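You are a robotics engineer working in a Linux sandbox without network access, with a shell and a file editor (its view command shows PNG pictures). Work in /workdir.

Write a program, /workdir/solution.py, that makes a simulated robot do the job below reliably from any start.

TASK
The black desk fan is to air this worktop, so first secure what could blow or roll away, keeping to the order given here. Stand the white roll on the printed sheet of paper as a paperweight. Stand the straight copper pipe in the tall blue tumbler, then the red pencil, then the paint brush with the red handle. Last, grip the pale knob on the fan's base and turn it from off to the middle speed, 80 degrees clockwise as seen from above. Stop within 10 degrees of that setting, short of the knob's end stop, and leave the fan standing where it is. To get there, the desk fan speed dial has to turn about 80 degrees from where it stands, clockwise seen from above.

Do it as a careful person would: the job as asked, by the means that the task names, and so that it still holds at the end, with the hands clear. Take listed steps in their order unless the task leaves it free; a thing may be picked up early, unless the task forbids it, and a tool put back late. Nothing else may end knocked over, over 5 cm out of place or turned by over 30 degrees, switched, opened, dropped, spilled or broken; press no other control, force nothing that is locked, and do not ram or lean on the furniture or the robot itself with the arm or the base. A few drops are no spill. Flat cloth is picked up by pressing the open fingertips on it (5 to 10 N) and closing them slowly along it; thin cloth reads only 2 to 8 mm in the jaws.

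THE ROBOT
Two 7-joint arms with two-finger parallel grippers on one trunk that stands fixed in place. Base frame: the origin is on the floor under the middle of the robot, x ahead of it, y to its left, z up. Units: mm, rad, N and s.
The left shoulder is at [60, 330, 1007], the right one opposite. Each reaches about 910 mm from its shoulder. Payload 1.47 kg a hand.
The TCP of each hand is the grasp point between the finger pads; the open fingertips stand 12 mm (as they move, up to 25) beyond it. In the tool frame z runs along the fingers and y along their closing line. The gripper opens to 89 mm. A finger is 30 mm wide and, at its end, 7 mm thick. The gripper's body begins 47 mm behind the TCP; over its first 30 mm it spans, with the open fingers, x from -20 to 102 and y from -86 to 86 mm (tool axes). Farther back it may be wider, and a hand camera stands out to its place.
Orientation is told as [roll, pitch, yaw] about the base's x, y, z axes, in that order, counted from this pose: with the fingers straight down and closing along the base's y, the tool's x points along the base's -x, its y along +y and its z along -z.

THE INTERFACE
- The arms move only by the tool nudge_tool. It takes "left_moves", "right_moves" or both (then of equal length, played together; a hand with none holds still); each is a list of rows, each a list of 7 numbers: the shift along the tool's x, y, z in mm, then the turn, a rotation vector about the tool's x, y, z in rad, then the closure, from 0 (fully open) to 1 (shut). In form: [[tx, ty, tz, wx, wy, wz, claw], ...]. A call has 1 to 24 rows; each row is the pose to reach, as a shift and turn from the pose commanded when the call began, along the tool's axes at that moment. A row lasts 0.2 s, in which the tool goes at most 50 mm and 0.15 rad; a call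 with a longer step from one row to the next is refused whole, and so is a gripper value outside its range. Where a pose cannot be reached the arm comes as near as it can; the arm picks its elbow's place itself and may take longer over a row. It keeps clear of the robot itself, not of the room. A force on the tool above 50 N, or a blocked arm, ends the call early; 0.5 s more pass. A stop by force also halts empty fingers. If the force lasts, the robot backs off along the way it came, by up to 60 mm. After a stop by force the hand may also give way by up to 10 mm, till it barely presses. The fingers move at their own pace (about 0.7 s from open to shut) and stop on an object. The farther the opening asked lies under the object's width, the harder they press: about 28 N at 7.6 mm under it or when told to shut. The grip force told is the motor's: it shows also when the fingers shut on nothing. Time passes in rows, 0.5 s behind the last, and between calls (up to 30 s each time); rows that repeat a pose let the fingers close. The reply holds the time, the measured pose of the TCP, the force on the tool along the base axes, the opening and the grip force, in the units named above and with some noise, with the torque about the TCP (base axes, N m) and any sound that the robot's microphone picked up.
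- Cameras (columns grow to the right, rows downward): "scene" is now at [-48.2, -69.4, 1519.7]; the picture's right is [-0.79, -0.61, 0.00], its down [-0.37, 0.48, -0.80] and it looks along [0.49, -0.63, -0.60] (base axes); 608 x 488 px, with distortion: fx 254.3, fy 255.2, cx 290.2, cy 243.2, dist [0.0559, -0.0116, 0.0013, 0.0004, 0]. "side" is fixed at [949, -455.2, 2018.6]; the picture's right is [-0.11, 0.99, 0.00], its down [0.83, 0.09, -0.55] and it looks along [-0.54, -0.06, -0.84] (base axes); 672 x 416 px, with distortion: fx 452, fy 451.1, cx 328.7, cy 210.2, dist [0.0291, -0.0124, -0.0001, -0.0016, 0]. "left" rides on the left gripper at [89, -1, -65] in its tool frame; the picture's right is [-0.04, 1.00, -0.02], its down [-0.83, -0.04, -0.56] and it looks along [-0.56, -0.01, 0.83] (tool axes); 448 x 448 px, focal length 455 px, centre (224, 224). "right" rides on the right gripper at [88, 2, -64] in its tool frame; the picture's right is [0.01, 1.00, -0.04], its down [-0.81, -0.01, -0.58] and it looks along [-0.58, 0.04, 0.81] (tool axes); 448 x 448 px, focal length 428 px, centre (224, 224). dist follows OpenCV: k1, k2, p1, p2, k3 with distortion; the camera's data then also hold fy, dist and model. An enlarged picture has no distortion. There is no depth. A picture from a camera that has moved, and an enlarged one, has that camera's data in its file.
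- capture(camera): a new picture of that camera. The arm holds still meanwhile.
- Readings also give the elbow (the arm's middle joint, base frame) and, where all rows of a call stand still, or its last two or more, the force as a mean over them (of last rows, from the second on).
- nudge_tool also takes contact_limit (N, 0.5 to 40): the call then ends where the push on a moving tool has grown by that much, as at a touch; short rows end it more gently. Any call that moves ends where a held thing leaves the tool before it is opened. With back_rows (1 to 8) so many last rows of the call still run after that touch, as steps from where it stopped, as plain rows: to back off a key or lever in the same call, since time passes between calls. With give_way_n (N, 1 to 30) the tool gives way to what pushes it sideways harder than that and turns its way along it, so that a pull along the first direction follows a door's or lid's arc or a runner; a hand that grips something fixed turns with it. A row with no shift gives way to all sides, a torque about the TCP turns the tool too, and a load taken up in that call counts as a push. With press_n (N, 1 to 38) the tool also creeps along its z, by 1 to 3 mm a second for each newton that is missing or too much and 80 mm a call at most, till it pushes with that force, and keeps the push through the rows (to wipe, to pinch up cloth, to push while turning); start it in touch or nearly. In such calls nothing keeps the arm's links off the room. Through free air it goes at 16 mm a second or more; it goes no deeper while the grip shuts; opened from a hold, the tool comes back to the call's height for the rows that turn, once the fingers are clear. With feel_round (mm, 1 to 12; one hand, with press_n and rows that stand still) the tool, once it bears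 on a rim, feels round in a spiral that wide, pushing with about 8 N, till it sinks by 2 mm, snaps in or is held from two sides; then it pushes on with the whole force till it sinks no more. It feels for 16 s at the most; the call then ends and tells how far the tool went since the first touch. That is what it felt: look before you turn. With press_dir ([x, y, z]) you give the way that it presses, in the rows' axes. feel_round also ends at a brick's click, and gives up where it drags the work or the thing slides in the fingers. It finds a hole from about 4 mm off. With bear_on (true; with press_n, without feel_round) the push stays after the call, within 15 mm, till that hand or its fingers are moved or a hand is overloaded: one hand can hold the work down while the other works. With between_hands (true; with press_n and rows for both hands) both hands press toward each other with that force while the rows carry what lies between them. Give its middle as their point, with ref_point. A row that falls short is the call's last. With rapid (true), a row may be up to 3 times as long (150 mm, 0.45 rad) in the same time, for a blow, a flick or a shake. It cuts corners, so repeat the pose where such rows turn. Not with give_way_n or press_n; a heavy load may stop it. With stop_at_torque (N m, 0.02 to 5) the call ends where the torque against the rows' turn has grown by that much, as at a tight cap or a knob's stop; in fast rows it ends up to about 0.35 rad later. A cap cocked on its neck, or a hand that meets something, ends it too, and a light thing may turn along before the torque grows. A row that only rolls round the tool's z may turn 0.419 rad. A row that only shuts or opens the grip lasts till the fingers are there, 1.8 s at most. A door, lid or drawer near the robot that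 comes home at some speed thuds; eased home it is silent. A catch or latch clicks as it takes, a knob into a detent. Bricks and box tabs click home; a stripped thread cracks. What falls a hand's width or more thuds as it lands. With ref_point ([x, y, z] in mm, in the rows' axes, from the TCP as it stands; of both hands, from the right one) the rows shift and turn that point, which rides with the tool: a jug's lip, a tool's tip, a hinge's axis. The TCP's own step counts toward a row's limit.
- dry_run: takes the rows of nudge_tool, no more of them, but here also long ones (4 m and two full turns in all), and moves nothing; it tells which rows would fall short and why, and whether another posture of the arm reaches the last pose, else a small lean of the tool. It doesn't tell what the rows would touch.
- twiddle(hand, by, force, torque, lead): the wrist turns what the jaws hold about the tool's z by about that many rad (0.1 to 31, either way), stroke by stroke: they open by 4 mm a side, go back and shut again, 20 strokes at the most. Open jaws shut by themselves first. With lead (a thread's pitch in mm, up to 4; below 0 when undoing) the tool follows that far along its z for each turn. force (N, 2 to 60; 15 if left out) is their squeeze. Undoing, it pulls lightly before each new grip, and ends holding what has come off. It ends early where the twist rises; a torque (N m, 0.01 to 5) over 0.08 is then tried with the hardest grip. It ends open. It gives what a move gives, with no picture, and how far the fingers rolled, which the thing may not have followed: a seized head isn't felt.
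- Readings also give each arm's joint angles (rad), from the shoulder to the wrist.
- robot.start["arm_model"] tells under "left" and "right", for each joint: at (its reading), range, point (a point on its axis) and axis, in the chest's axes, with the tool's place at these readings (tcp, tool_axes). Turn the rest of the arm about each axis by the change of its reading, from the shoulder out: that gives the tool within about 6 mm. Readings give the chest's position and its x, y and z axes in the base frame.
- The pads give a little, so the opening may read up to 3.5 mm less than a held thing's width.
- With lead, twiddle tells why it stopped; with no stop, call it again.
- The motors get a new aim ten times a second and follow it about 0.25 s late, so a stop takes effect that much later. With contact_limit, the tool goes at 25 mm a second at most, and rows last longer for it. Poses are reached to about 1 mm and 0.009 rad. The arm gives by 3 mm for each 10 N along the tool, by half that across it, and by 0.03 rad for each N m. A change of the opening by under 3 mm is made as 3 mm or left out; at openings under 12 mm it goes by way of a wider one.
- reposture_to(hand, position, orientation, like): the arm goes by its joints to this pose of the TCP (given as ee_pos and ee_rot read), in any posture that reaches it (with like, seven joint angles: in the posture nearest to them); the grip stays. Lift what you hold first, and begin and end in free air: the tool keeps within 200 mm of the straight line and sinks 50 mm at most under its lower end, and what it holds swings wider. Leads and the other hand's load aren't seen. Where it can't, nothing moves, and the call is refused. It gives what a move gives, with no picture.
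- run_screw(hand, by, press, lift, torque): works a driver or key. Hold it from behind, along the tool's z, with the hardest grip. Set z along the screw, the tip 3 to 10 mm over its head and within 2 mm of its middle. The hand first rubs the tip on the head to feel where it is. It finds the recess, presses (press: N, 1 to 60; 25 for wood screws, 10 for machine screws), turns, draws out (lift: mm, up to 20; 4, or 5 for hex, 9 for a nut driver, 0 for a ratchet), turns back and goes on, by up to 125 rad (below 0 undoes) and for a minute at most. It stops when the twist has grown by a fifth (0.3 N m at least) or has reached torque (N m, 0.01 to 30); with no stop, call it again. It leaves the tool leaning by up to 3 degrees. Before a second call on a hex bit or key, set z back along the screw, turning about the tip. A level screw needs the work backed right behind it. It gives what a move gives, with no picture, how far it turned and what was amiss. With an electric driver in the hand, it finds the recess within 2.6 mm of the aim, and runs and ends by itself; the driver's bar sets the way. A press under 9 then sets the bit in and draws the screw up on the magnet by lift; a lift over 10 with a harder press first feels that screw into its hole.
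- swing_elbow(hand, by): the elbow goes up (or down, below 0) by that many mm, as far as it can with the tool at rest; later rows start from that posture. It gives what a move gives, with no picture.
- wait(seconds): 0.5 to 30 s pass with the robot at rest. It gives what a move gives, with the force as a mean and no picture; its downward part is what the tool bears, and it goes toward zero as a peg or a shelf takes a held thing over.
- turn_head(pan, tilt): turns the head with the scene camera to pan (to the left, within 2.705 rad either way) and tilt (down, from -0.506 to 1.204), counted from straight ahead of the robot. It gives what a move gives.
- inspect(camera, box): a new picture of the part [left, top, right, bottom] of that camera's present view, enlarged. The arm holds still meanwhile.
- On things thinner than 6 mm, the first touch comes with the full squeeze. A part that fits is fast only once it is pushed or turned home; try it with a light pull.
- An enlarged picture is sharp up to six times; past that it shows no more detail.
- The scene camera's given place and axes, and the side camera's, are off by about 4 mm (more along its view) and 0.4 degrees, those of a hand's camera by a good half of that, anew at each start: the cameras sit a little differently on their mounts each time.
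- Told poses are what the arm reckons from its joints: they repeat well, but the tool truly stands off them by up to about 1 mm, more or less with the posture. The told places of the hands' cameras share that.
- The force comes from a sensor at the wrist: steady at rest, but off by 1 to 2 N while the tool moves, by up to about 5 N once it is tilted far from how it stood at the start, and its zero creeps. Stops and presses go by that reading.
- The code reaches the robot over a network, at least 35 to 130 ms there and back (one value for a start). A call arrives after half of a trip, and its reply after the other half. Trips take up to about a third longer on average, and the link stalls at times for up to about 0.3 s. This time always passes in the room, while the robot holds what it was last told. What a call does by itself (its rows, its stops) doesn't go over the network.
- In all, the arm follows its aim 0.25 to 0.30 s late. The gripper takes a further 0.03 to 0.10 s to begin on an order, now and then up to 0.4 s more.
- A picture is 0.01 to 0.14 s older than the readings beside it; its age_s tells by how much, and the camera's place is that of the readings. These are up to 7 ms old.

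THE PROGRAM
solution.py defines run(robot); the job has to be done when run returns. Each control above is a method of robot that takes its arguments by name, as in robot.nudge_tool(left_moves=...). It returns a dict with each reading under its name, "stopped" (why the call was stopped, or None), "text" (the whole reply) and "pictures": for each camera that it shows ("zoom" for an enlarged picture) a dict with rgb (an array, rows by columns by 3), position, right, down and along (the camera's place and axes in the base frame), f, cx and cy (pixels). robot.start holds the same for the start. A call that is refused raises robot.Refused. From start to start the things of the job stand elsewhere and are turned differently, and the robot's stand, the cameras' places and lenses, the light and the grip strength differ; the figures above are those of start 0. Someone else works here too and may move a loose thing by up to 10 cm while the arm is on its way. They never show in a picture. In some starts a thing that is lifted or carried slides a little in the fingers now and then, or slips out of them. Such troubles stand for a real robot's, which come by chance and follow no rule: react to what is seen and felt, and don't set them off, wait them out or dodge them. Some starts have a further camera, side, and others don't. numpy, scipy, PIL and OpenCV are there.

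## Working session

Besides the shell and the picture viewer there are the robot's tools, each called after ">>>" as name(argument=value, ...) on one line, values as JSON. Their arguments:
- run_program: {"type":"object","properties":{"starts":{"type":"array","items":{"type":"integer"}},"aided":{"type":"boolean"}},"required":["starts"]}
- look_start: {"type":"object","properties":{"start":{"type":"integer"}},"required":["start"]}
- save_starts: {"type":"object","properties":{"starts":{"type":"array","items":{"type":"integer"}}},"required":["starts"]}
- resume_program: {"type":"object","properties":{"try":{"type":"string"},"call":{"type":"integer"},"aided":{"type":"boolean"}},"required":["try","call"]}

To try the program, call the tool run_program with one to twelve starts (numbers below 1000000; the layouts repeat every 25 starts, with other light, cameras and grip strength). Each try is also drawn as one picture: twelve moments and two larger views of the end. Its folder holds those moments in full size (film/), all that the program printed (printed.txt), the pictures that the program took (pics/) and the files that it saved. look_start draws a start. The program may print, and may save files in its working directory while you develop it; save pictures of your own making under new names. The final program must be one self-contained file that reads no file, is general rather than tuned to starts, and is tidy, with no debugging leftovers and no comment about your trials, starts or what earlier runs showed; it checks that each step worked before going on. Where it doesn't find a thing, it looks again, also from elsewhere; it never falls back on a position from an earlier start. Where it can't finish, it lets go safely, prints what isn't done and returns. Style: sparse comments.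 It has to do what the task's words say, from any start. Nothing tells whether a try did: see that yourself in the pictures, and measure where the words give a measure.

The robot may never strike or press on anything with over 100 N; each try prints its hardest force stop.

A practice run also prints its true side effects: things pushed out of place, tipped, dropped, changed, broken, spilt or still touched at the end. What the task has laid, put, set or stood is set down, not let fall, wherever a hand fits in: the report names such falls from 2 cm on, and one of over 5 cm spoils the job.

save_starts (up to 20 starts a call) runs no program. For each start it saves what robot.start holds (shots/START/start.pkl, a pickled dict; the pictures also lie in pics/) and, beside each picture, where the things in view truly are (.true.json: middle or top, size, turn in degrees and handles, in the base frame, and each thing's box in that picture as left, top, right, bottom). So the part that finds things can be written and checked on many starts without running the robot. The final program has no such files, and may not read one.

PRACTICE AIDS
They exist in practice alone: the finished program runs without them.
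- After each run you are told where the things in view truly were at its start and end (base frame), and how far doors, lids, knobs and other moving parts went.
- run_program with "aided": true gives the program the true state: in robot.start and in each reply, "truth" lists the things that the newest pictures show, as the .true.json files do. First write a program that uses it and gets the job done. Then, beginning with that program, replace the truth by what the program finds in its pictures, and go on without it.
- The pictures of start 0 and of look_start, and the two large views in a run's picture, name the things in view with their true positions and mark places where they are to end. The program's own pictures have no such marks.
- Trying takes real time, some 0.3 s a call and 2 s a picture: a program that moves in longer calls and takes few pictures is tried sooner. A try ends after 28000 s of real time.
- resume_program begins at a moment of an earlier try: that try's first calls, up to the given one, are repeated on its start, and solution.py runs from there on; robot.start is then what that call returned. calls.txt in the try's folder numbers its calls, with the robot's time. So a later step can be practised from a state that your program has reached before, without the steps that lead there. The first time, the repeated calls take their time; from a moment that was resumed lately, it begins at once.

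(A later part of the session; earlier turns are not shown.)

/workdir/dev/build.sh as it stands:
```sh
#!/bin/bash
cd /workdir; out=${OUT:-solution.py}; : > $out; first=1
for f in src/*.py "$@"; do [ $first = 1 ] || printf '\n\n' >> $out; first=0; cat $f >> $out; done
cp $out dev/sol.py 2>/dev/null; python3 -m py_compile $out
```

```bash
cd /workdir && cat src/f_vision.py
```

```text
# ---------------------------------------------------------------- finding things in pictures

COLOUR = {"roll": "white", "sheet": "white", "tumbler": "blue", "pipe": "copper", "pencil": "red", "brush": "red"}
COLOURED_SHARE = {"pipe": 1.0, "pencil": 0.84, "brush": 0.57}
ROLL_HOLE = 0.44
MOUTH = np.array([[x, y, 1] for x, y in product(np.linspace(-0.36, 0.36, 19), repeat=2) if np.hypot(x, y) < 0.37])
FLOOR = MOUTH * [0.88, 0.88, 0.03]


@dataclass
class Sighting:
    thing: Thing
    misfit: float


def colour_mask(picture, colour):
    shades = cv2.GaussianBlur(picture.rgb.astype(np.float32), (0, 0), 0.8) / picture.grey
    r, g, b = np.moveaxis(shades, -1, 0)
    most, least = shades.max(-1), shades.min(-1)
    saturation, hue = (most - least) / (most + 0.05), (g - b) / (r - least + 1e-3)
    warm = (r == most) & (r > 0.4)
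    masks = {"white": (least > 1.5) & (saturation < 0.2),
             "blue": b - np.maximum(r, g) > 0.08 * (b + 0.05),
             "copper": warm & (saturation > 0.3) & (hue > 0.2) & (hue < 0.65),
             "red": warm & (saturation > 0.33) & (hue > -0.35) & (hue <= 0.2)}
    return (masks[colour] & (picture.hidden == 0)).astype(np.uint8)


def disc(radius):
    return cv2.getStructuringElement(cv2.MORPH_ELLIPSE, (2 * max(1, round(radius)) + 1,) * 2)


def blobs(picture, mask, least=25):
    """For each larger patch of the mask: its pixels, and whether it is wholly in view."""
    blind = cv2.dilate(picture.hidden, disc(2), borderType=cv2.BORDER_CONSTANT, borderValue=1)
    outlines = cv2.findContours(mask, cv2.RETR_EXTERNAL, cv2.CHAIN_APPROX_SIMPLE)[0]
    for outline in sorted(outlines, key=cv2.contourArea)[-8:]:
        patch = cv2.drawContours(np.zeros_like(mask), [outline], 0, 1, -1)
        if patch.sum() >= least:
            yield np.argwhere(patch)[:, ::-1], not (patch & blind).any()


def fit_rod(picture, name, pixels, level):
    size = np.array(USUAL_SIZE[name], float)
    points = picture.on_level(pixels, level + 0.6 * size[2])
    centre = points.mean(0)
    axis = np.linalg.eigh(np.cov(points.T))[1][:, 2]
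    along, across = (points - centre) @ axis, (points - centre) @ np.cross(UP, axis)
    low, high = np.percentile(along, [0.5, 99.5])
    centre += axis * (low + high) / 2
    size[:2], misfit = ((high - low) / COLOURED_SHARE[name], across.std() * 12 ** 0.5 - 2), 0.0
    if name == "brush":
        parts = np.array_split(across[np.argsort(along)], 8)
        widths = np.array([np.ptp(part) for part in parts]) + 3 * picture.depth(centre) / picture.f
        axis, size[1] = axis * (1 if widths[0] > widths[-1] else -1), max(widths[[0, -1]])
        centre -= axis * (size[0] - high + low) / 2
        misfit = max(0, widths[1:-1].min() / size[1] - 0.55) / 0.25
    return Thing(name, None, size).at([*centre[:2], level], bearing(axis)), misfit


def fit_sheet(picture, name, pixels, level, behind=0):
    points = picture.on_level(cv2.convexHull(pixels.astype(np.int32))[:, 0], level)
    centre, sides, angle = cv2.minAreaRect(points[:, :2].astype(np.float32))
    sheet = Thing(name, None, np.array([max(sides), min(sides), 0.5]))
    sheet = sheet.at([*centre, level], rad(angle if sides[0] > sides[1] else angle + 90))
    return sheet, abs(1 - len(pixels) / max((picture.cover(sheet.corners()) > behind).sum(), 1)) / 0.15


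def fit_cylinder(picture, name, pixels, level):
    """Match the reach of a standing cylinder's outline in all directions."""
    directions = heading(np.linspace(0, 2 * np.pi, 36, endpoint=False))[:, :2].T
    reach = (pixels @ directions).max(0)
    width, _, height = USUAL_SIZE[name]
    guess = picture.on_level(pixels.mean(0)[None], level + height / 2)[0]
    scale = picture.depth(guess) / picture.f

    def model(p):
        return Thing(name, pose_of([p[0], p[1], level]), p[[2, 2, 3]])

    def misses(p):
        return np.r_[((picture.project(model(p).corners()) @ directions).max(0) - reach) * scale,
                     (p[2] - width) / 10, (p[3] - p[2] * height / width) / 3]

    fit = least_squares(misses, [*guess[:2], width, height], loss="soft_l1", max_nfev=20)
    filled = len(pixels) / max(picture.cover(model(fit.x).corners()).sum(), 1)
    return model(fit.x), max(np.abs(fit.fun).mean() / 2.5, (1 - filled) / 0.25)


def fit_roll(picture, name, pixels, level):
    """Its outline can be much the same standing or lying; the hole on top tells that it stands."""
    roll, misfit = fit_cylinder(picture, name, pixels, level)
    hole = picture.cover(roll.foot + roll.size * UP + 8 * heading(np.arange(7.0)))
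    return roll, misfit + ((hole & colour_mask(picture, "white")).sum() > 0.5 * hole.sum())


def slopes(picture, blur, floor):
    """The brightness slope down and to the right, nearing length 1 where it is well over the floor."""
    shades = np.sqrt(picture.rgb.mean(2, np.float32))
    slope = np.array([ndimage.gaussian_filter(shades, blur, order) * blur for order in ((1, 0), (0, 1))])
    return slope / (np.hypot(*slope) + floor)


def roll_edges():
    """Points on the edges of a roll of size 1 seen from x, their directions, and which show only with the end face."""
    ring = heading(rad(np.arange(-75, 285, 15))) / 2
    flanks = [heading(rad(side)) / 2 + z * UP for side, z in product((-84, 84), np.linspace(-0.45, 0.45, 10))]
    points = np.r_[ring[:11] - UP / 2, ring + UP / 2, ring[::2] * ROLL_HOLE + UP / 2]
    directions = np.r_[unit(np.cross(UP, points)), [UP] * len(flanks)]
    return np.r_[points, flanks], directions, np.repeat([False, True, False], [22, 25, len(flanks)])


def edge_support(picture, blur, middles, axes, sizes):
    points, directions, on_face = roll_edges()
    facing = ((picture.eye - middles) * axes).sum(1, keepdims=True)
    across = unit(np.cross(axes, picture.eye - middles))
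    frames = np.stack([np.cross(across, axes), across, axes * np.sign(facing)], 1)
    points = middles[:, None] + (points * sizes[:, None]) @ frames
    pixels = picture.project(points)
    x, y = unit(picture.project(points + directions @ frames) - pixels).T
    slope = slopes(picture, blur, 0.04) * (picture.hidden == 0)
    down, right = [ndimage.map_coordinates(part, pixels.T[::-1], order=1) for part in slope]
    support = np.abs(right * y - down * x) - np.abs(right * x + down * y)
    return np.average(support.T, 1, ~on_face | (np.abs(facing) > sizes[:, 2:]))


def trace_roll(pictures, world, rng):
    """Find the roll, standing or lying, by its edges in several pictures; this also works against the white sheet."""
    size = world.things["roll"].size if "roll" in world.things else np.array(USUAL_SIZE["roll"])
    white = np.concatenate([picture.on_level(np.argwhere(filled_mask(picture, "roll"))[:, ::-1], world.level + 40)
                            for picture in pictures])
    white = white[(world.inland(white) > -120) & (world.reach(white) < 1020)]
    if not len(white):
        return []

    def rolls(guesses):
        x, y, yaw, scale, lying = guesses.T
        middles = np.c_[x, y, world.level + scale * np.where(lying, size[0], size[2]) / 2]
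        return middles, np.where(lying[:, None], heading(yaw), UP), scale[:, None] * size

    count = 16000
    guesses = np.c_[rng.choice(white[:, :2], count), rng.uniform(0, np.pi, count),
                    np.ones(count), rng.random(count) < 0.85]
    for blur, spread in ((3.5, 5), (2.5, 2.5), (1.8, 1.2), (1.4, 0.5), (1.4, 0)):
        support = np.array([edge_support(picture, blur, *rolls(guesses)) for picture in pictures])
        best = np.argsort(-support.sum(0))[:80]
        guesses = np.repeat(guesses[best], 40, 0) + spread * rng.normal(0, [1, 1, 0.025, 0.003, 0], (3200, 5))
    middle, axis, size = [part[0] for part in rolls(guesses)]
    axes = turn(UP * bearing(axis)) @ turn([0, np.arccos(axis[2]), 0])
    roll = Thing("roll", pose_of(middle - axis * size[2] / 2, axes), size)
    second, first = np.sort(np.r_[0, support[:, best[0]]])[-2:]
    return [Sighting(roll, max((1 - second) / 0.55, (0.58 - first) / 0.04))]


def filled_mask(picture, name):
    """Print, holes and the tumbler's dim inside are filled in."""
    mask = cv2.morphologyEx(colour_mask(picture, COLOUR[name]), cv2.MORPH_CLOSE, disc(1))
    for outline in cv2.findContours(mask, cv2.RETR_EXTERNAL, cv2.CHAIN_APPROX_SIMPLE)[0]:
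        cv2.drawContours(mask, [cv2.convexHull(outline) if name == "tumbler" else outline], 0, 1, -1)
    return mask


def shown_share(picture, thing, granted=1):
    """The share of the thing's place in the picture that has its colour, with so many more pixels granted."""
    length, width, height = thing.size
    if thing.name in RODS:
        coloured = length * COLOURED_SHARE[thing.name]
        middle = pose_of([(length - coloured) / 2 * (thing.name == "brush"), 0, 0])
        thing = Thing(thing.name, thing.pose @ middle, np.array([coloured, min(width, 12), height]))
    place = picture.cover(thing.corners()) > picture.hidden
    near = cv2.dilate(filled_mask(picture, thing.name), disc(5 * picture.f / norm(picture.eye - thing.middle)))
    return (near[place].sum() + granted) / (place.sum() + granted)


def sightings(picture, name, world):
    """What may be the named thing, the likeliest first. A misfit under 1 is a sure sighting."""
    usual, per_mm = np.array(USUAL_SIZE[name]), picture.f / max(picture.eye[2] - world.level, 200)
    if name in RODS:
        mask, fit = cv2.morphologyEx(colour_mask(picture, COLOUR[name]), cv2.MORPH_CLOSE, disc(3 * per_mm)), fit_rod
    else:
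        mask, fit = filled_mask(picture, name), {"sheet": fit_sheet, "tumbler": fit_cylinder, "roll": fit_roll}[name]
        if name == "sheet" and "roll" in world.things and picture.shows(world.things["roll"].middle):
            behind = cv2.dilate(picture.cover(world.things["roll"].corners()), disc(5 * per_mm))
            mask, fit = mask & (1 - behind), partial(fit_sheet, behind=behind)
        mask = cv2.morphologyEx(mask, cv2.MORPH_OPEN, disc(7 * per_mm))
    found = []
    for pixels, whole in blobs(picture, mask):
        if picture.rays(pixels)[:, 2].max() < -0.15:
            thing, misfit = fit(picture, name, pixels, world.level)
            if world.inland(thing.foot) > -120 and world.reach(thing.foot) < 1020:
                misfit = max(misfit, (np.abs(thing.size - usual) / (0.12 * usual + 5)).max())
                found.append(Sighting(thing, misfit + (0 if whole else 1)))
    return sorted(found, key=lambda sighting: sighting.misfit)


def inside_colours(picture, tumbler, grid, blur):
    columns, rows = picture.project(tumbler.foot + grid * tumbler.size).T
    shades = np.log(cv2.GaussianBlur(picture.rgb.astype(np.float32), (0, 0), blur) / picture.grey + 0.1)
    return np.array([ndimage.map_coordinates(shades[..., k], [rows, columns], order=1) for k in range(3)]).T


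def mouth_view(picture, tumbler):
    colours = inside_colours(picture, tumbler, MOUTH, 3)
    return colours - colours.mean()


def floor_clutter(picture, tumbler):
    """How surely something covers each point of the tumbler's floor, which looks dark grey where it is bare."""
    colours = inside_colours(picture, tumbler, FLOOR, 1.5)
    oddness = norm(colours - colours.mean(1, keepdims=True)) + np.maximum(0, colours.mean(1) + 0.8)
    return np.clip((oddness - np.percentile(oddness, 15)) / 0.1 - 0.3, 0, 1)


def shows_more(before, after):
    """Whether the later view of the mouth has colours that were not at or near their place before."""
    changes = np.where(norm(MOUTH[:, None] - MOUTH) < 0.085, norm(after[:, None] - before), np.inf).min(1)
    return np.percentile(changes, 95) > 0.25


def knob_outline(picture, knob):
    ring = heading(np.linspace(0, 2 * np.pi, 40))
    drum = np.r_[0.5 * ring, 0.475 * ring + 0.42 * UP] * knob.size[0]
    ridge = np.array(list(product((-0.46, 0.46), (-0.12, 0.12), (0.42, 0.81)))) * knob.size[0]
    return picture.cover(apply(knob.pose, drum)) | picture.cover(apply(knob.pose, ridge))


def edge_flux(picture, blur):
    """Summed over a patch, this gives how much of the patch's outline runs along an edge from dark to pale."""
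    down, right = slopes(picture, blur, 0.4)
    return -np.float32(np.gradient(down, axis=0) + np.gradient(right, axis=1))


def fit_knob(picture, fan):
    per_mm = picture.f / picture.depth(fan.foot)

    def match(flux, scale, twist):
        scaled = replace(fan, size=fan.size * scale).at(fan.foot, fan.yaw + twist)
        knob = knob_of(scaled)
        outline = knob_outline(picture, knob)
        left, top, width, height = cv2.boundingRect(outline)
        if not width:
            return -np.inf, fan
        scores = cv2.matchTemplate(flux, np.float32(outline[top:top + height, left:left + width]), cv2.TM_CCORR)
        _, score, _, corner = cv2.minMaxLoc(scores)
        foot = picture.on_level([picture.project(knob.foot) + corner - [left, top]], knob.foot[2])[0]
        return score / (1.6 * (width + height)), scaled.at([*foot[:2], fan.foot[2]], scaled.yaw)

    rounds = (0.9, 0.05, range(-90, 90, 12)), (0.5, 0.02, range(-90, 90, 6)), (0.3, 0.008, range(-7, 8))
    for blur, growth, twists in rounds:
        flux = edge_flux(picture, max(blur * per_mm, 0.8))
        score, fan = max((match(flux, 1 + growth * k, twist) for k in range(-2, 3) for twist in rad(twists)),
                         key=lambda result: result[0])
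    return Sighting(knob_of(fan), max((1 - score) / 0.45, abs(fan.size[2] / 400 - 1) / 0.2))


def fit_fan(points, level):
    """The fan is the tallest thing on the worktop. Where no motor shows behind its guard, it faces the robot."""
    heights = points[:, 2] - level
    high = points[(heights > 320) & (heights < 480)]
    if len(high) < 100:
        return None
    some = high[::len(high) // 300 + 1]
    crown = some[np.argmax((norm(some[:, None] - some) < 90).sum(1))]
    height = np.percentile(high[norm(high - crown) < 130, 2], 97) - level
    near = np.unique(np.round(points[(norm((points - crown)[:, :2]) < 190) & (heights > 215)] / 10), axis=0) * 10

    def model(p):
        return Thing("fan", None, np.full(3, p[3])).at([p[0], p[1], level] + 0.07 * p[3] * heading(p[2]), p[2])

    fits = [least_squares(lambda p: model(p).distance(near) + 6, [*crown[:2], yaw, height], loss="cauchy", f_scale=8,
                          x_scale=[10, 10, 0.1, 10], max_nfev=25) for yaw in np.arange(8) * np.pi / 4]
    return model(min(fits, key=lambda fit: fit.cost * (4 + np.cos(fit.x[2] - bearing(crown)))).x)


def all_show(triple, points):
    return np.all([picture.shows(points) for picture in triple], 0)


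def chart(world, triples):
    """Build the grid over the worktop; returns the points seen on it."""
    clouds = [cloud_of(triple) for triple in triples]
    points = np.concatenate([points for points, _ in clouds])
    near = norm(points[:, :2]) < 1450
    if not world.things:
        counts, edges = np.histogram(points[near, 2], np.arange(600, 1200, 5))
        world.level = edges[np.argmax(ndimage.gaussian_filter1d(counts, 2))] + 2.5
    plain = []
    for cloud, colours in clouds:
        flat = np.abs(cloud[:, 2] - world.level) < 20
        shades = colours / np.median(colours[flat] if flat.any() else [[1, 1, 1]], 0)
        plain.append(((shades > 0.55) & (shades < 1.5)).all(1))

    def is_charted(places):
        return np.any([all_show(triple, places) for triple in triples], 0) | (world.by_trunk(places) > 0)

    kept = near & (points[:, 2] > world.level - 30)
    world.worktop = Worktop(world.level, points[kept], np.concatenate(plain)[kept], is_charted)
    return points[kept & (world.inland(points) > 0)]


def recognise(world, triples, points):
    pictures = [picture for triple in triples for picture in triple[::2]]
    pictures = [picture for picture in pictures if picture.balance(world)]
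    for name in USUAL_SIZE:
        found = sorted((s for picture in pictures for s in sightings(picture, name, world)), key=lambda s: s.misfit)
        world.leads[name] = found
        if found and found[0].misfit < 2:
            world.things[name] = found[0].thing
    fan = fit_fan(points, world.level)
    if fan:
        world.things.update(fan=fan, knob=knob_of(fan))
    world.worktop.discount(world.things.values())
```

```bash
cd /workdir && cat src/g_plan.py
```

```text
# ---------------------------------------------------------------- choosing grips and places

PAD = np.array([[x, 0, -z] for x in np.linspace(-15, 15, 31) for z in range(37)], float)
HOVER = 55.0
RELAY_COST = 3.0
FALL_COST = 0.05
# Where along a rod it may be gripped and how wide it is there, as shares of its size, and the cost.
PLAIN_GRIPS = [(along, 1, 0) for along in (-0.38, -0.2, 0, 0.2, 0.38)]
BRUSH_GRIPS = [(-0.3, 1, 0), (-0.19, 1, 0), (-0.42, 1, 2), (0.12, 0.4, 0), (0.36, 0.6, 1)]
# How far off the tumbler's axis a rod's lower end is put, as a share of its width, and its outward lean in degrees.
SEATING = {"pipe": (0.06, 8.5), "pencil": (0.17, 4.5), "brush": (0.19, -4.5)}


@dataclass
class Grip:
    """The tool's pose and the gripped point in the thing's frame. Jaws set on with a skew swing it into line."""
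    pose: np.ndarray
    point: np.ndarray
    width: float
    cost: float
    opening: float = FULL_GAP
    skew: float = 0.0

    def swung(self, pose, share=1.0):
        return turned_about(pose, apply(pose, self.point), UP * self.skew * share)

    def on(self, pose):
        return self.swung(pose) @ self.pose

    def sagged(self, angle):
        """The grip after the thing's long end has sunk between the pads."""
        return replace(self, pose=turned_about(self.pose, self.point, angle * unit(np.cross(UP, self.point))))


@dataclass
class Pick:
    arm: Arm
    thing: Thing
    grip: Grip
    posture: np.ndarray
    cost: float
    relay: np.ndarray = None


@dataclass
class Seat:
    """Where a rod is let go: the tool's pose and the rod's lower end, in the tumbler's frame."""
    tumbler: Thing
    pose: np.ndarray
    end: np.ndarray


def opening_for(thing, skew=0.0, play=26.0):
    return min(FULL_GAP, (thing.size[1] + 22 * abs(np.sin(skew))) / np.cos(skew) + play)


def release_gap(rod):
    return rod.size[1] + (20 if rod.name == "brush" else 6)


def lowest_corner(axes, gap):
    return ((PAD + tip_length(gap) * UP) @ axes[2]).min()


def low_grip(axes, width, height):
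    """The pose in which the pads just reach the ground and bear on a low thing at the origin."""
    pad, lowest = (PAD + tip_length(width) * UP) @ axes.T, lowest_corner(axes, width)
    x, y, _ = pad[pad[:, 2] < lowest + height].mean(0)
    return pose_of([-x, -y, -lowest], axes)


def roll_grips(roll):
    _, width, height = roll.size
    point = (height - 24) * UP
    azimuths = range(0, 360, 15) if roll.upright else range(-30, 31, 10)
    tilts = (0, 20, 40, 50, 60, 70, 80) if roll.upright else range(30, 91, 15)
    for azimuth, tilt, camera_up in product(azimuths, tilts, (False, True)):
        axes = tool_axes(rad(azimuth), rad(tilt), camera_up)
        cost = (tilt / 80 if roll.upright else azimuth / 25) ** 2
        yield Grip(pose_of(point - 5 * axes[:, 2], axes), point, width, cost)


def rod_grips(rod):
    length, width, height = rod.size
    places = BRUSH_GRIPS if rod.name == "brush" else PLAIN_GRIPS
    for (along, across, cost), tilt, camera_up in product(places, range(-60, 61, 15), (False, True)):
        point = np.array([along * length, 0, 0])
        pose = low_grip(tool_axes(0.0, rad(tilt), camera_up), across * width, height)
        yield Grip(shifted(pose, point), point, across * width, cost + (tilt / 60) ** 4)


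def grips_for(world, thing, skew, play):
    """Those grips at that skew that do not swing the thing against another."""
    opening, shares = opening_for(thing, skew, play), np.linspace(0, 1, 6 if skew else 1)
    for grip, angle in product(rod_grips(thing) if thing.name in RODS else roll_grips(thing), {skew, -skew}):
        tilt = np.arccos(np.clip(-grip.on(thing.pose)[2, 2], -1, 1))
        grip = replace(grip, opening=opening, skew=angle, cost=grip.cost + 30 * (skew * tilt) ** 2)
        swing = [replace(thing, pose=grip.swung(thing.pose, share)).balls() for share in shares]
        room = [(world.distance(balls[:, :3], [thing.name]) - balls[:, 3]).min() for balls in swing]
        if min(room) >= min(room[0], 3):
            yield grip


def pick_way(goal):
    """From the grip straight up, then back to where the hand's camera sees the place."""
    return [goal] + [shifted(goal, HOVER * UP - back * goal[:3, 2]) for back in (0, 25, 50, 75)]


def placing_way(goal):
    """Covers the empty hand's way out, and ends over the place."""
    way = pick_way(goal)
    return way[::-1] + way[1:2]


def pick_costs(arm, thing, poses, grips):
    ways = [pick_way(grip.on(pose)) for pose in poses for grip in grips]
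    costs, postures = arm.track(ways, grips[0].opening, [thing.name], tries=8)
    costs = costs.reshape(len(poses), -1) + [grip.cost for grip in grips]
    return costs, postures.reshape(len(poses), -1, 7)


def sheet_places(world, roll):
    offsets = np.array([[0, 0, 0], [-25, 0, 0], [25, 0, 0], [-50, 0, 0], [50, 0, 0], [0, -20, 0], [0, 20, 0]])
    feet = apply(world.things["sheet"].pose, offsets)
    costs = norm(offsets) / 12 + np.maximum(0, roll.size[0] / 2 + 8 - world.distance(feet, ["roll"]))
    return [pose_of(foot, turn(UP * yaw)) for foot in feet for yaw in rad(range(0, 360, 30))], np.repeat(costs, 12)


def spare_places(body, thing):
    world, places = body.world, []
    for room in (28, 15, 5):
        spots = world.spots(room + 10, [thing.name])
        spots = spots[world.reach(spots) < 800]
        if len(spots) and len(places) < 30:
            laid = [thing.at(spot, body.rng.uniform(0, 2 * np.pi)) for spot in body.rng.choice(spots, 400)]
            places += [other.pose for other in laid if world.spare(other.footprint(), [thing.name]).min() > room]
    return places[:90]


def seat_for(arm, rod, grip, side):
    """The deepest seat toward that side at which the hand stays clear of the tumbler. The brush goes handle first."""
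    tumbler, (off_axis, lean) = arm.world.things["tumbler"], SEATING[rod.name]
    side = side * [1, 0.6 if rod.name == "brush" else 1, 0]
    offset, flip = off_axis * tumbler.size[1] * side, turn(UP * np.pi * (rod.name != "brush" and grip.point[0] > 0))
    upright = pose_of(offset, turn(rad(lean) * np.cross(UP, side)) @ turn([0, np.pi / 2, 0]))
    tool = upright @ pose_of(-rod.size * [1, 0, 1] / 2, flip) @ grip.pose
    balls, heights = hand_balls(release_gap(rod), arm.camera), np.arange(tumbler.size[2] + 80, 9, -2.0)
    centres = tumbler.foot + apply(tool, balls[:, :3]) + heights[:, None, None] * UP
    clear = (tumbler.distance(centres) - balls[:, 3]).min(1) > 3
    lift = heights[max(np.cumprod(clear).sum() - 1, 0)] * UP
    return Seat(tumbler, shifted(tool, lift), offset + lift)


def seats_for(arm, rod, grip):
    return [seat_for(arm, rod, grip, side) for side in np.r_[heading(rad(range(0, 360, 45))), np.zeros((1, 3))]]


def highest_release(rod, tumbler):
    """With its lower end no higher than this, the rod's middle lies well under the rim."""
    return tumbler.size[2] - rod.size[0] / 2 - 15


def seat_cost(seat, rod, tumbler):
    return FALL_COST * seat.end[2] if seat.end[2] < highest_release(rod, tumbler) else np.inf


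def seat_way(seat, yaw):
    """From the seat up, over to the tumbler's axis, and out of its mouth."""
    rim = seat.tumbler.size[2]
    ends = [*np.linspace(seat.end, [*seat.end[:2], rim - 38], 3), (rim - 15) * UP, (rim + 30) * UP]
    return [pose_of(seat.tumbler.foot, turn(UP * yaw)) @ shifted(seat.pose, end - seat.end) for end in ends]


def goal_cost(arm, thing, grip):
    if thing.name == "roll":
        places, costs = sheet_places(arm.world, thing)
        ways = [pick_way(place @ grip.pose) for place in places]
        return (arm.track(ways, FULL_GAP, ["roll"], tries=8)[0] + costs).min()
    tumbler = arm.world.things["tumbler"]
    seat = seat_for(arm, thing, grip, heading(np.pi))
    camera_up = seat.pose[2, 0] > 0
    cost = seat_cost(seat, thing, tumbler) + 0.7 * camera_up
    if np.isinf(cost):
        return cost
    ways = [seat_way(seat, yaw) for yaw in rad(range(0, 360, 20))]
    return cost + arm.track(ways, release_gap(thing), [thing.name, "tumbler"], tries=8)[0].min()


def goal_costs(arm, thing, grips):
    """Grips that differ only by a turn about the upright share their cost."""
    keys = [tuple(np.round([*grip.pose[2], *grip.pose[:3, 3] @ grip.pose[:3, [0, 2]]], 2)) for grip in grips]
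    costs = {key: goal_cost(arm, thing, grip) for key, grip in dict(zip(keys, grips)).items()}
    return np.array([costs[key] for key in keys])


def best_pick(body, thing, grips):
    """The grip that gets the thing to its goal, or else to a place from where another one does."""
    picking = {arm: [part[0] for part in pick_costs(arm, thing, [thing.pose], grips)] for arm in body.arms}
    ending = {arm: goal_costs(arm, thing, grips) for arm in body.arms}
    picks = [Pick(arm, thing, grip, posture, cost) for arm in body.arms
             for grip, posture, cost in zip(grips, picking[arm][1], picking[arm][0] + ending[arm])]
    best = min(picks, key=lambda pick: pick.cost)
    own = np.array([grip.cost for grip in grips])
    square = [replace(grip, skew=0.0, opening=opening_for(thing)) for grip in grips]
    places = spare_places(body, thing)
    if not places or best.cost < min((costs + own).min() for costs in ending.values()) + RELAY_COST:
        return best
    onward = np.full(len(places), np.inf)
    for arm in body.arms:
        chosen = np.argsort(ending[arm] + own)[:5]
        costs = pick_costs(arm, thing, places, [square[k] for k in chosen])[0]
        onward = np.minimum(onward, (costs + ending[arm][chosen]).min(1))
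    for arm in body.arms:
        chosen = np.argsort(picking[arm][0])[:4]
        costs = pick_costs(arm, thing, places, [square[k] for k in chosen])[0] + picking[arm][0][chosen]
        costs = costs / 2 + onward[:, None] + RELAY_COST
        place, k = np.unravel_index(np.argmin(costs), costs.shape)
        if costs[place, k] < best.cost:
            best = Pick(arm, thing, grips[chosen[k]], picking[arm][1][chosen[k]], costs[place, k], places[place])
    return best


def plan_pick(body, thing):
    """In a tight spot, the jaws open less or are set on with a skew."""
    end_for_end = [] if thing.upright else [replace(thing, pose=turned_about(thing.pose, thing.middle, UP * np.pi))]
    for skew, play in ((0, 26), (0, 13), (18, 14), (35, 16), (50, 18)):
        options = [(same, list(grips_for(body.world, same, rad(skew), play))) for same in [thing] + end_for_end]
        picks = [best_pick(body, same, grips) for same, grips in options if grips]
        if any(np.isfinite(pick.cost) for pick in picks):
            return min(picks, key=lambda pick: pick.cost)
    raise NoWay(f"no arm can take the {thing.name} to its place")


def off_knob(pose):
    return shifted(pose, 10 * UP - 50 * pose[:3, 2])


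def knob_ways(knob, angle, first_azimuth):
    """Ways back from the end of a clockwise stroke to its start, each with a step away at both ends."""
    width, _, height = knob.size
    ways = []
    for tilt, camera_up, azimuth in product(range(45, 86, 10), (False, True), range(first_azimuth, 360, 10)):
        grip = shifted(low_grip(tool_axes(rad(azimuth), rad(tilt), camera_up), width, height / 2), knob.foot + 3 * UP)
        arc = [turned_about(grip, knob.foot, -UP * part) for part in np.linspace(angle, 0, 7)]
        ways.append([off_knob(arc[0]), *arc, off_knob(grip)])
    return ways
```

```bash
cd /workdir && cat src/h_look.py
```

```text
# ---------------------------------------------------------------- looking for things

# The camera's distance, and its elevations in degrees from the best to the worst.
VIEWS = {"roll": (340, (58, 72, 45)), "sheet": (430, (70, 55, 45)), "tumbler": (330, (88, 78, 62, 48)),
         "knob": (240, (40, 32, 48)), "wide": (520, (75, 60, 45, 35)), **{rod: (340, (75, 60, 45)) for rod in RODS}}
MOST_LOOKS = 30


def survey_triple(body, target):
    """Three pictures of the target from high up, a little apart."""
    arm = min(body.arms, key=lambda arm: norm(target - arm.chain.shoulder))
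    away = (target - arm.chain.shoulder) * [1, 1, 0]
    out, across = unit(away), np.cross(UP, unit(away))
    target = target + out * max(0, 420 - norm(away))
    stands = product(np.clip(norm(away) - 430, 210, 320) + np.array([0, -40, 40, 80]), (640, 610))
    ways = [[arm.aim(camera_pose(arm.chain.shoulder + reach * out + height * UP + shift, target))
             for shift in (-35 * across, 55 * out + 10 * UP, 35 * across)] for reach, height in stands] * 3
    way = ways[body.approach({arm: ways}, FULL_GAP, extras=0.3 * (np.arange(len(ways)) % 8))[1]]
    pictures = [arm.picture()]
    for pose in way[1::-1]:
        arm.move(pose)
        pictures.append(arm.picture())
    return pictures


def survey_triples(body, targets, triples):
    for target in targets:
        with suppress(NoWay):
            triples.append(survey_triple(body, target))
    return triples


def blind_spots(world, triples):
    """One by one, the places near the arms' ways to the things that the triples so far do not show."""
    ways = np.concatenate([np.linspace(thing.foot, (thing.foot + shoulder) / 2, 3) for shoulder in world.shoulders
                           for thing in world.things.values() if norm(thing.foot - shoulder) < 950])
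    points = np.array(list(product(range(-900, 950, 70), range(-1200, 1250, 70), [world.level])))
    points = points[(norm(points[:, None] - ways).min(1) < 400) & (world.reach(points) < 900)]
    points = points[world.charted(points) == 0]
    for _ in range(4):
        if len(points) > 2:
            neighbours = norm(points[:, None] - points) < 300
            yield points[neighbours[np.argmax(neighbours.sum(1))]].mean(0)
            points = points[~all_show(triples[-1], points)]


def survey(body):
    """Chart the worktop that the head faces, sweeping wider till the fan shows, then all round the things."""
    world, pan, triples = body.world, body.readings["head pan, tilt"][0], []
    for sweep in ((30, 10, -10, -30), (-50, 0, 50), (75, -75)):
        if survey_triples(body, [*TRUNK_BALLS[0, :2], 1060] + 880 * heading(pan + rad(sweep)), triples):
            world.things.clear()
            recognise(world, triples, chart(world, triples))
        if "fan" in world.things:
            chart(world, survey_triples(body, blind_spots(world, triples), triples))
            world.worktop.discount(world.things.values())
            return
    raise Trouble("the worktop with the fan is nowhere to be seen")


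def feel_level(body):
    """Touch three bare spots among the things with the fingertips, for the worktop's exact height."""
    world, gap, errors = body.world, 40.0, []
    spots = world.spots(35)
    if not len(spots):
        raise Trouble("there is no bare spot on the worktop")
    spots = body.rng.choice(spots, 150)
    grips = [low_grip(tool_axes(azimuth, rad(20), True), gap, 1) for azimuth in body.rng.uniform(0, 2 * np.pi, 150)]
    ways = [placing_way(shifted(grip, spot)) for grip, spot in zip(grips, spots)]
    centre = np.mean([thing.foot for thing in world.things.values()], 0)
    extras = norm(spots - centre) / 300 - np.minimum(world.spare(spots), 70) / 20
    for _ in range(3):
        arm, k = body.approach(dict.fromkeys(body.arms, ways), gap, extras=extras)
        with arm.leaving_by(ways[k][-1]):
            errors.append(arm.lower(ways[k][-2], 25))
        extras += 3 * (norm(spots - spots[k]) < 60)
    error = np.median(errors)
    if abs(error) > 23:
        raise Trouble("the worktop was not felt where it was seen")
    world.level += error
    for thing in world.things.values():
        thing.pose = shifted(thing.pose, error * UP)


def face(arms, target, view, skip, dislike):
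    """Point a hand's camera at the target along a clear line of sight; dislike gives a cost for each camera pose."""
    body, (distance, elevations) = arms[0].body, VIEWS[view]
    cameras, extras = [], []
    for (rank, up), around in product(enumerate(rad(elevations)), rad(range(0, 360, 20))):
        sight = np.cos(up) * heading(around) + np.sin(up) * UP
        clear = body.world.distance(target + np.linspace(40, distance, 25)[:, None] * sight, skip).min()
        for roll in (0, np.pi):
            cameras.append(camera_pose(target + distance * sight, target, roll))
            extras.append(0.7 * rank + 4 * np.clip(1 - clear / 60, 0, 2) ** 2 + dislike(cameras[-1]))
    return body.approach({arm: [[arm.aim(camera)] for camera in cameras] for arm in arms}, FULL_GAP, extras=extras)[0]


def spot(arm, name, close=True):
    if name == "knob":
        picture, fan = arm.picture(zoom=2 if close else 1), arm.world.things["fan"]
        x, y, _ = picture.on_level([picture.lens[:2, 2]], knob_of(fan).middle[2])[0]
        found = [fit_knob(picture, fan.at([x, y, fan.foot[2]], fan.yaw))]
        return picture, [sighting for sighting in found if norm(sighting.thing.foot - fan.foot) < 160]
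    picture = arm.picture()
    note_moves(arm.world, picture)
    return picture, sightings(picture, name, arm.world)


def sure(found):
    return bool(found) and found[0].misfit < 1


def calibrate(arm, picture, thing):
    """Seen with the camera turned about, a thing seems to shift by twice the mount's error. Returns it corrected."""
    with suppress(NoWay):
        face([arm], thing.middle, thing.name, [thing.name], lambda camera: 6 * camera[:3, 0] @ picture.axes[:, 0])
        again, found = spot(arm, thing.name)
        if sure(found) and norm(found[0].thing.middle - thing.middle) < 25:
            first, second = [a[:, :2] - np.outer(a[:, 2], a[2, :2]) / a[2, 2] for a in (picture.axes, again.axes)]
            shift = found[0].thing.middle - thing.middle
            arm.mount_error = np.linalg.lstsq(np.r_[first - second, 0.4 * np.eye(2)], np.r_[shift, 0, 0], rcond=None)[0]
            return replace(thing, pose=shifted(thing.pose, first @ arm.mount_error))
    return thing


def sweep_targets(world, origin):
    points = world.worktop.points[::3, ::3].reshape(-1, 3)
    points, targets = points[(world.reach(points) < 900) & (world.inland(points) > 30)], []
    for point in sorted(points, key=lambda point: norm(point - origin)):
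        if all(norm(point - target) > 260 for target in targets):
            targets.append(point)
    return targets


def note_moves(world, picture):
    for name in set(ROUND) & set(world.things):
        for sighting in sightings(picture, name, world)[:1]:
            if sighting.misfit < 0.75 and 20 < norm(sighting.thing.middle - world.things[name].middle) < 160:
                world.things[name] = sighting.thing


def find(body, name, pictures=None):
    """Look closely where the thing was last seen, from two sides, then all over, following up what looks like it.

    The pictures are added to the given list, and taken from elsewhere than those already in it.
    """
    world, pictures = body.world, [] if pictures is None else pictures
    last = world.things.get(name, world.things["fan"]).middle
    visited = [last] * (name in world.things)
    agenda = [(place, name) for place in visited * 2]

    def follow_up(found, at):
        for sighting in found[:8]:
            fresh = all(norm(sighting.thing.middle - place) > 30 for place in visited)
            if sighting.misfit < (4 if fresh else 1):
                visited.append(sighting.thing.middle)
                agenda.insert(at if sighting.misfit < 2.5 else at + 2, (visited[-1], name))
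                at += 1

    def repetition(camera):
        return sum(6 * max(0, 1 - norm(camera[:3, 3] - picture.eye) / 180) for picture in pictures)

    follow_up(world.leads.pop(name, []), len(agenda))
    agenda += [(target, "wide") for target in sweep_targets(world, last) * 2]
    for _ in range(MOST_LOOKS):
        if not agenda:
            break
        target, view = agenda.pop(0)
        with suppress(NoWay):
            arm = face(body.arms, target, view, [name, *RODS], repetition)
            picture, found = spot(arm, name, view == name)
            pictures.append(picture)
            if name == "roll" and not sure(found):
                found = trace_roll(pictures[-3:], world, body.rng)
            if view == name and sure(found):
                thing = found[0].thing if arm.mount_error is not None else calibrate(arm, picture, found[0].thing)
                world.things[name] = thing
                world.worktop.discount([thing])
                return thing
            follow_up(found, 0)
    raise Missing(f"the {name} is nowhere to be seen")
```

```bash
cd /workdir && cat src/i_job.py
```

```text
# ---------------------------------------------------------------- handling things

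KNOB_TURN = rad(80)
KNOB_TORQUE = 0.8
SAG = rad(4.5)
TRIES = 10


def check_place(arm, thing, least):
    """Glance at the thing. Where a close look has already cleared up a doubt, less of it need show."""
    doubts = sum(norm(place - thing.middle) < 12 for place in arm.world.doubted)
    if shown_share(arm.picture(), thing, granted=600) < least / 3 ** doubts:
        arm.world.doubted.append(thing.middle)
        raise Trouble(f"the {thing.name} is no longer where it was seen")


def grasp(pick):
    arm, thing, grip = pick.arm, pick.thing, pick.grip
    goal, hover = pick_way(grip.on(thing.pose))[:2]
    arm.go(pick.posture, grip.opening)
    check_place(arm, thing, 0.7)
    arm.move(hover)
    check_place(arm, thing, 0.6)
    with arm.leaving_by(hover):
        if thing.name in RODS:
            # Open fingers are shorter, so they touch down lower than they close.
            shorter = lowest_corner(goal[:3, :3], arm.gap) - lowest_corner(goal[:3, :3], grip.width)
            over = arm.lower(shifted(goal, -shorter * UP), 5)
            if over > 4:
                raise Trouble(f"a finger met something at the {thing.name}")
            arm.move(shifted(goal, (max(over, -2) + 1) * UP))
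        elif arm.feel(goal) and arm.pose[2, 3] > goal[2, 3] + 6:
            raise Trouble(f"a finger met the {thing.name}")
        arm.jaws(0)
        if abs(arm.gap - grip.width) > 0.25 * grip.width + 4:
            arm.jaws(grip.opening)
            raise Trouble(f"the jaws did not close on the {thing.name} as they should")
        arm.load = replace(arm.world.things.pop(thing.name), pose=np.linalg.inv(grip.pose))
    arm.check_load()


def set_down(arm, places, extras=0.0):
    if not places:
        raise NoWay(f"there is no room to put the {arm.load.name} down")
    opening = opening_for(arm.load)
    ways = [placing_way(place @ np.linalg.inv(arm.load.pose)) for place in places]
    *way_out, goal, hover = ways[arm.body.approach({arm: ways}, opening, extras=extras)[1]]
    with arm.leaving_by(hover, way_out[0]):
        arm.lower(goal, 7)
        arm.check_load()
        arm.jaws(opening)
        arm.forget_load()


def take(body, name):
    """Pick the thing up with a grip that gets it to its goal, putting it down in between where need be."""
    for _ in range(3):
        pick = plan_pick(body, find(body, name))
        grasp(pick)
        if pick.relay is None:
            return pick
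        set_down(pick.arm, [pick.relay] * 4)
    raise Trouble(f"no grip on the {name} gets it to its place")


def free_hands(body):
    for arm in body.arms:
        if arm.load:
            arm.jaws(0)
            if arm.gap < EMPTY_GAP:
                arm.forget_load()
            else:
                set_down(arm, spare_places(body, arm.load))


def seating_cost(rod, seat, yaw, clutter):
    """A rod goes where the floor is bare, and close to the others while the brush is still to come."""
    off_end = ((FLOOR * seat.tumbler.size) @ turn(UP * yaw) - seat.end)[:, :2]
    extent = np.minimum(rod.size[:0:-1], 30) / 2
    under, around = [np.average(clutter, weights=np.exp(-norm(off_end / (extent + wider)) ** 2)) for wider in (4, 20)]
    leaves_room = (rod.name != "brush") * (5 * around + 2 * seat.end[:2].any())
    return FALL_COST * seat.end[2] + 12 * under - leaves_room


def seats_in_turn(pick, seat, yaw, clutter):
    """That seat, then others within reach and unlike those before; some allow for the rod having sagged in the grip."""
    arm, rod = pick.arm, pick.arm.load
    seats = [other for sag in (0, SAG) for other in seats_for(arm, rod, pick.grip.sagged(sag))]
    costs = arm.track([seat_way(other, yaw) for other in seats], release_gap(rod), ["tumbler"], tries=1)[0]
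    costs += [seating_cost(rod, other, yaw, clutter) for other in seats]
    yield seat
    for _ in range(min(7, np.isfinite(costs).sum())):
        costs += [12 * np.exp(-(angle_between(other.pose, seat.pose) / rad(2.5)) ** 2) for other in seats]
        seat = seats[np.argmin(costs)]
        yield seat


def try_seat(arm, seat, yaw, most_short):
    """Lower the held rod toward the seat; tells whether it went far enough to be let go."""
    rod, tumbler, way = arm.load, seat.tumbler, seat_way(seat, yaw)
    arm.feel(*way[-2::-1])
    short = arm.pose[2, 3] - way[0][2, 3]
    with arm.leaving_by(*[pose for pose in way if pose[2, 3] > arm.pose[2, 3]]):
        arm.check_load()
        if seat.end[2] + short > tumbler.size[2] - 25:
            raise Trouble(f"the {rod.name} met the tumbler's rim")
        if short > most_short or seat.end[2] + short > highest_release(rod, tumbler):
            return False
        check_place(arm, tumbler, 0.5)
        arm.jaws(release_gap(rod))
        arm.load = None
        if rod.size[0] > tumbler.size[2]:
            arm.world.things[rod.name] = Thing("block", tumbler.pose, np.r_[tumbler.size[:2], rod.size[0]] + 15)
        return True


def insert(pick, clutter):
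    arm, rod, tumbler = pick.arm, pick.arm.load, pick.arm.world.things["tumbler"]
    options = list(product(seats_for(arm, rod, pick.grip), rad(range(0, 360, 20))))
    ways, costs = [seat_way(*option) for option in options], [seating_cost(rod, *option, clutter) for option in options]
    best, yaw = options[arm.body.approach({arm: ways}, release_gap(rod), ["tumbler"], costs)[1]]
    try:
        for attempt, seat in enumerate(seats_in_turn(pick, best, yaw, clutter)):
            if try_seat(arm, seat, yaw, 15 + 9 * attempt):
                return
        raise Trouble(f"the {rod.name} does not go down into the tumbler")
    except Trouble:
        # The tumbler may have been moved, so the rod is put aside well clear of it.
        with arm.world.keeping_off(tumbler, [160, 160, 0]):
            free_hands(arm.body)
        raise


def approach_knob(body, angle, opening):
    """Bring a hand before the knob for the longest part of the turn that it can manage."""
    parts = np.sign(angle) * np.unique(np.minimum(abs(angle), rad([16, 21, 28, 42, 100])))[::-1]
    for part, first_azimuth in product(parts, (0, 5)):
        ways = knob_ways(body.world.things["knob"], part, first_azimuth)
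        with suppress(NoWay):
            arm, k = body.approach(dict.fromkeys(body.arms, ways), opening, ["knob"])
            return arm, ways[k][-2], part
    raise NoWay("no arm can turn the knob")


def stroke(body, angle):
    """Grip the knob and turn it clockwise by at most the angle."""
    knob = body.world.things["knob"]
    opening = knob.size[0] + 20
    arm, grip, part = approach_knob(body, angle, opening)
    try:
        if arm.feel(grip) and norm((arm.pose - grip)[:3, 3]) > 3:
            raise Trouble("a finger met the fan")
        arm.jaws(0)
        if abs(arm.gap - knob.size[0]) > 7:
            raise Trouble("the jaws did not close on the knob")
        start, steps = arm.pose, np.linspace(0, part, int(abs(part) / 0.065) + 2)[1:]
        arc = [turned_about(start, knob.foot, -UP * step) for step in steps]
        arm.follow(arc, stop_at_torque=KNOB_TORQUE, contact_limit=15)
        knob.pose = turned_about(knob.pose, knob.foot, UP * turn_vector(arm.pose[:3, :3] @ start[:3, :3].T))
    finally:
        arm.jaws(opening)
        arm.line(off_knob(arm.pose), pace=15)


# ---------------------------------------------------------------- the job

class Job:
    def __init__(self, robot):
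        self.body = Body(robot)
        self.world = self.body.world
        self.before = {}
        self.handled = set()
        self.knob_off = None

    def get_ready(self):
        if self.world.level is None:
            for arm in self.body.arms:
                arm.rise()
        survey(self.body)
        feel_level(self.body)

    def weigh_sheet_down(self):
        if "roll" in self.handled:
            find(self.body, "roll")
        find(self.body, "sheet")
        self.handled.add("roll")
        arm = take(self.body, "roll").arm
        set_down(arm, *sheet_places(self.world, arm.load))
        roll, sheet = find(self.body, "roll"), find(self.body, "sheet")
        off_middle = np.abs(apply(np.linalg.inv(sheet.pose), roll.foot))
        if not roll.upright or (off_middle > (sheet.size - roll.size) / 2)[:2].any():
            raise Trouble("the roll does not stand on the sheet")

    def look_inside(self):
        pictures = []
        tumbler = find(self.body, "tumbler", pictures)
        return max(pictures, key=lambda picture: unit(picture.eye - tumbler.foot)[2]), tumbler

    def stand_in_tumbler(self, name):
        inside = self.look_inside()
        before = self.before.setdefault(name, mouth_view(*inside))
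        try:
            pick = take(self.body, name)
        except Missing:
            if name in self.handled or shows_more(before, mouth_view(*inside)):
                return
            raise
        insert(pick, floor_clutter(*inside))
        self.handled.add(name)
        if not shows_more(before, mouth_view(*self.look_inside())):
            raise Trouble(f"the {name} does not show in the tumbler")

    def read_knob(self):
        """Look at the knob till a view agrees with another, or with how far the hand has turned it."""
        pictures, knobs = [], [] if self.knob_off is None else [self.world.things["knob"]]
        for _ in range(5):
            knob = find(self.body, "knob", pictures)
            for other in knobs:
                apart = wrapped(other.yaw - knob.yaw, np.pi)
                if abs(apart) < rad(4) and norm(other.foot - knob.foot) < 10:
                    return knob.at((knob.foot + other.foot) / 2, knob.yaw + apart / 2)
            knobs.append(knob)
        raise Trouble("the knob's setting cannot be read")

    def turn_to_go(self):
        """At off, the knob's ridge points the way that the fan faces."""
        knob, fan = self.read_knob(), self.world.things["fan"]
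        if self.knob_off is None:
            self.knob_off = fan.yaw + wrapped(knob.yaw - fan.yaw, np.pi)
        facing = self.knob_off if abs(wrapped(self.knob_off - fan.yaw)) < rad(20) else fan.yaw
        fan = replace(fan, size=np.full(3, knob.size[0] / KNOB_SHARE)).at([*knob.foot[:2], self.world.level], facing)
        self.world.things.update(fan=fan, knob=knob)
        return wrapped(knob.yaw - self.knob_off + KNOB_TURN - rad(20), np.pi) + rad(20)

    def set_knob(self):
        for _ in range(8):
            angle = self.turn_to_go()
            if abs(angle) < rad(5):
                return
            stroke(self.body, angle)
        raise Trouble("the knob does not stay at the middle speed")

    def persist(self, step):
        """Whatever goes wrong, the step starts over with empty hands and a new look."""
        self.body.wariness = 1.0
        for tries_left in reversed(range(TRIES)):
            try:
                free_hands(self.body)
                return step()
            except Exception as trouble:
                if isinstance(trouble, Missing) or not tries_left:
                    raise
                if isinstance(trouble, NoWay):
                    self.body.wariness /= 2

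    def run(self):
        steps = [("find the worktop", self.get_ready), ("stand the roll on the sheet", self.weigh_sheet_down),
                 *[(f"stand the {name} in the tumbler", partial(self.stand_in_tumbler, name)) for name in RODS],
                 ("turn the knob to the middle speed", self.set_knob)]
        try:
            while steps:
                self.persist(steps[0][1])
                steps.pop(0)
        except Exception as trouble:
            print(f"Stopped because {trouble}. Not done: {', '.join(title for title, _ in steps)}.")
        for arm in self.body.arms:
            try:
                self.persist(arm.park)
            except Exception as trouble:
                print(f"The {arm.side} arm is not drawn back, because {trouble}.")


def run(robot):
    Job(robot).run()
```

```bash
cd /workdir && dev/build.sh && wc -l solution.py && grep -n "open(\|pickle\|truth\|print(" solution.py; awk 'length>120' solution.py | wc -l; python3 -m pyflakes solution.py 2>&1 | head; python3 - <<'E'
import ast,re
s=open('/workdir/solution.py').read()
t=ast.parse(s)
names=set()
for n in ast.walk(t):
    if isinstance(n,(ast.FunctionDef,ast.ClassDef)): names.add(n.name)
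for n in t.body:
    if isinstance(n,ast.Assign):
        for x in n.targets:
            if isinstance(x,ast.Name): names.add(x.id)
    if isinstance(n,(ast.Import,ast.ImportFrom)):
        for a in n.names: names.add(a.asname or a.name)
print([n for n in names if len(re.findall(r'\b'+n+r'\b',s))<2])
E
cp solution.py /tmp/solution_plain_039.py; md5sum solution.py
```

```text
1846 solution.py
283:    def footprint(self):
1277:            places += [other.pose for other in laid if world.spare(other.footprint(), [thing.name]).min() > room]
1837:            print(f"Stopped because {trouble}. Not done: {', '.join(title for title, _ in steps)}.")
1842:                print(f"The {arm.side} arm is not drawn back, because {trouble}.")
0
python3.13: No module named pyflakes
[]
2cb458ffde4ff2884770d46398fe0197  solution.py
```

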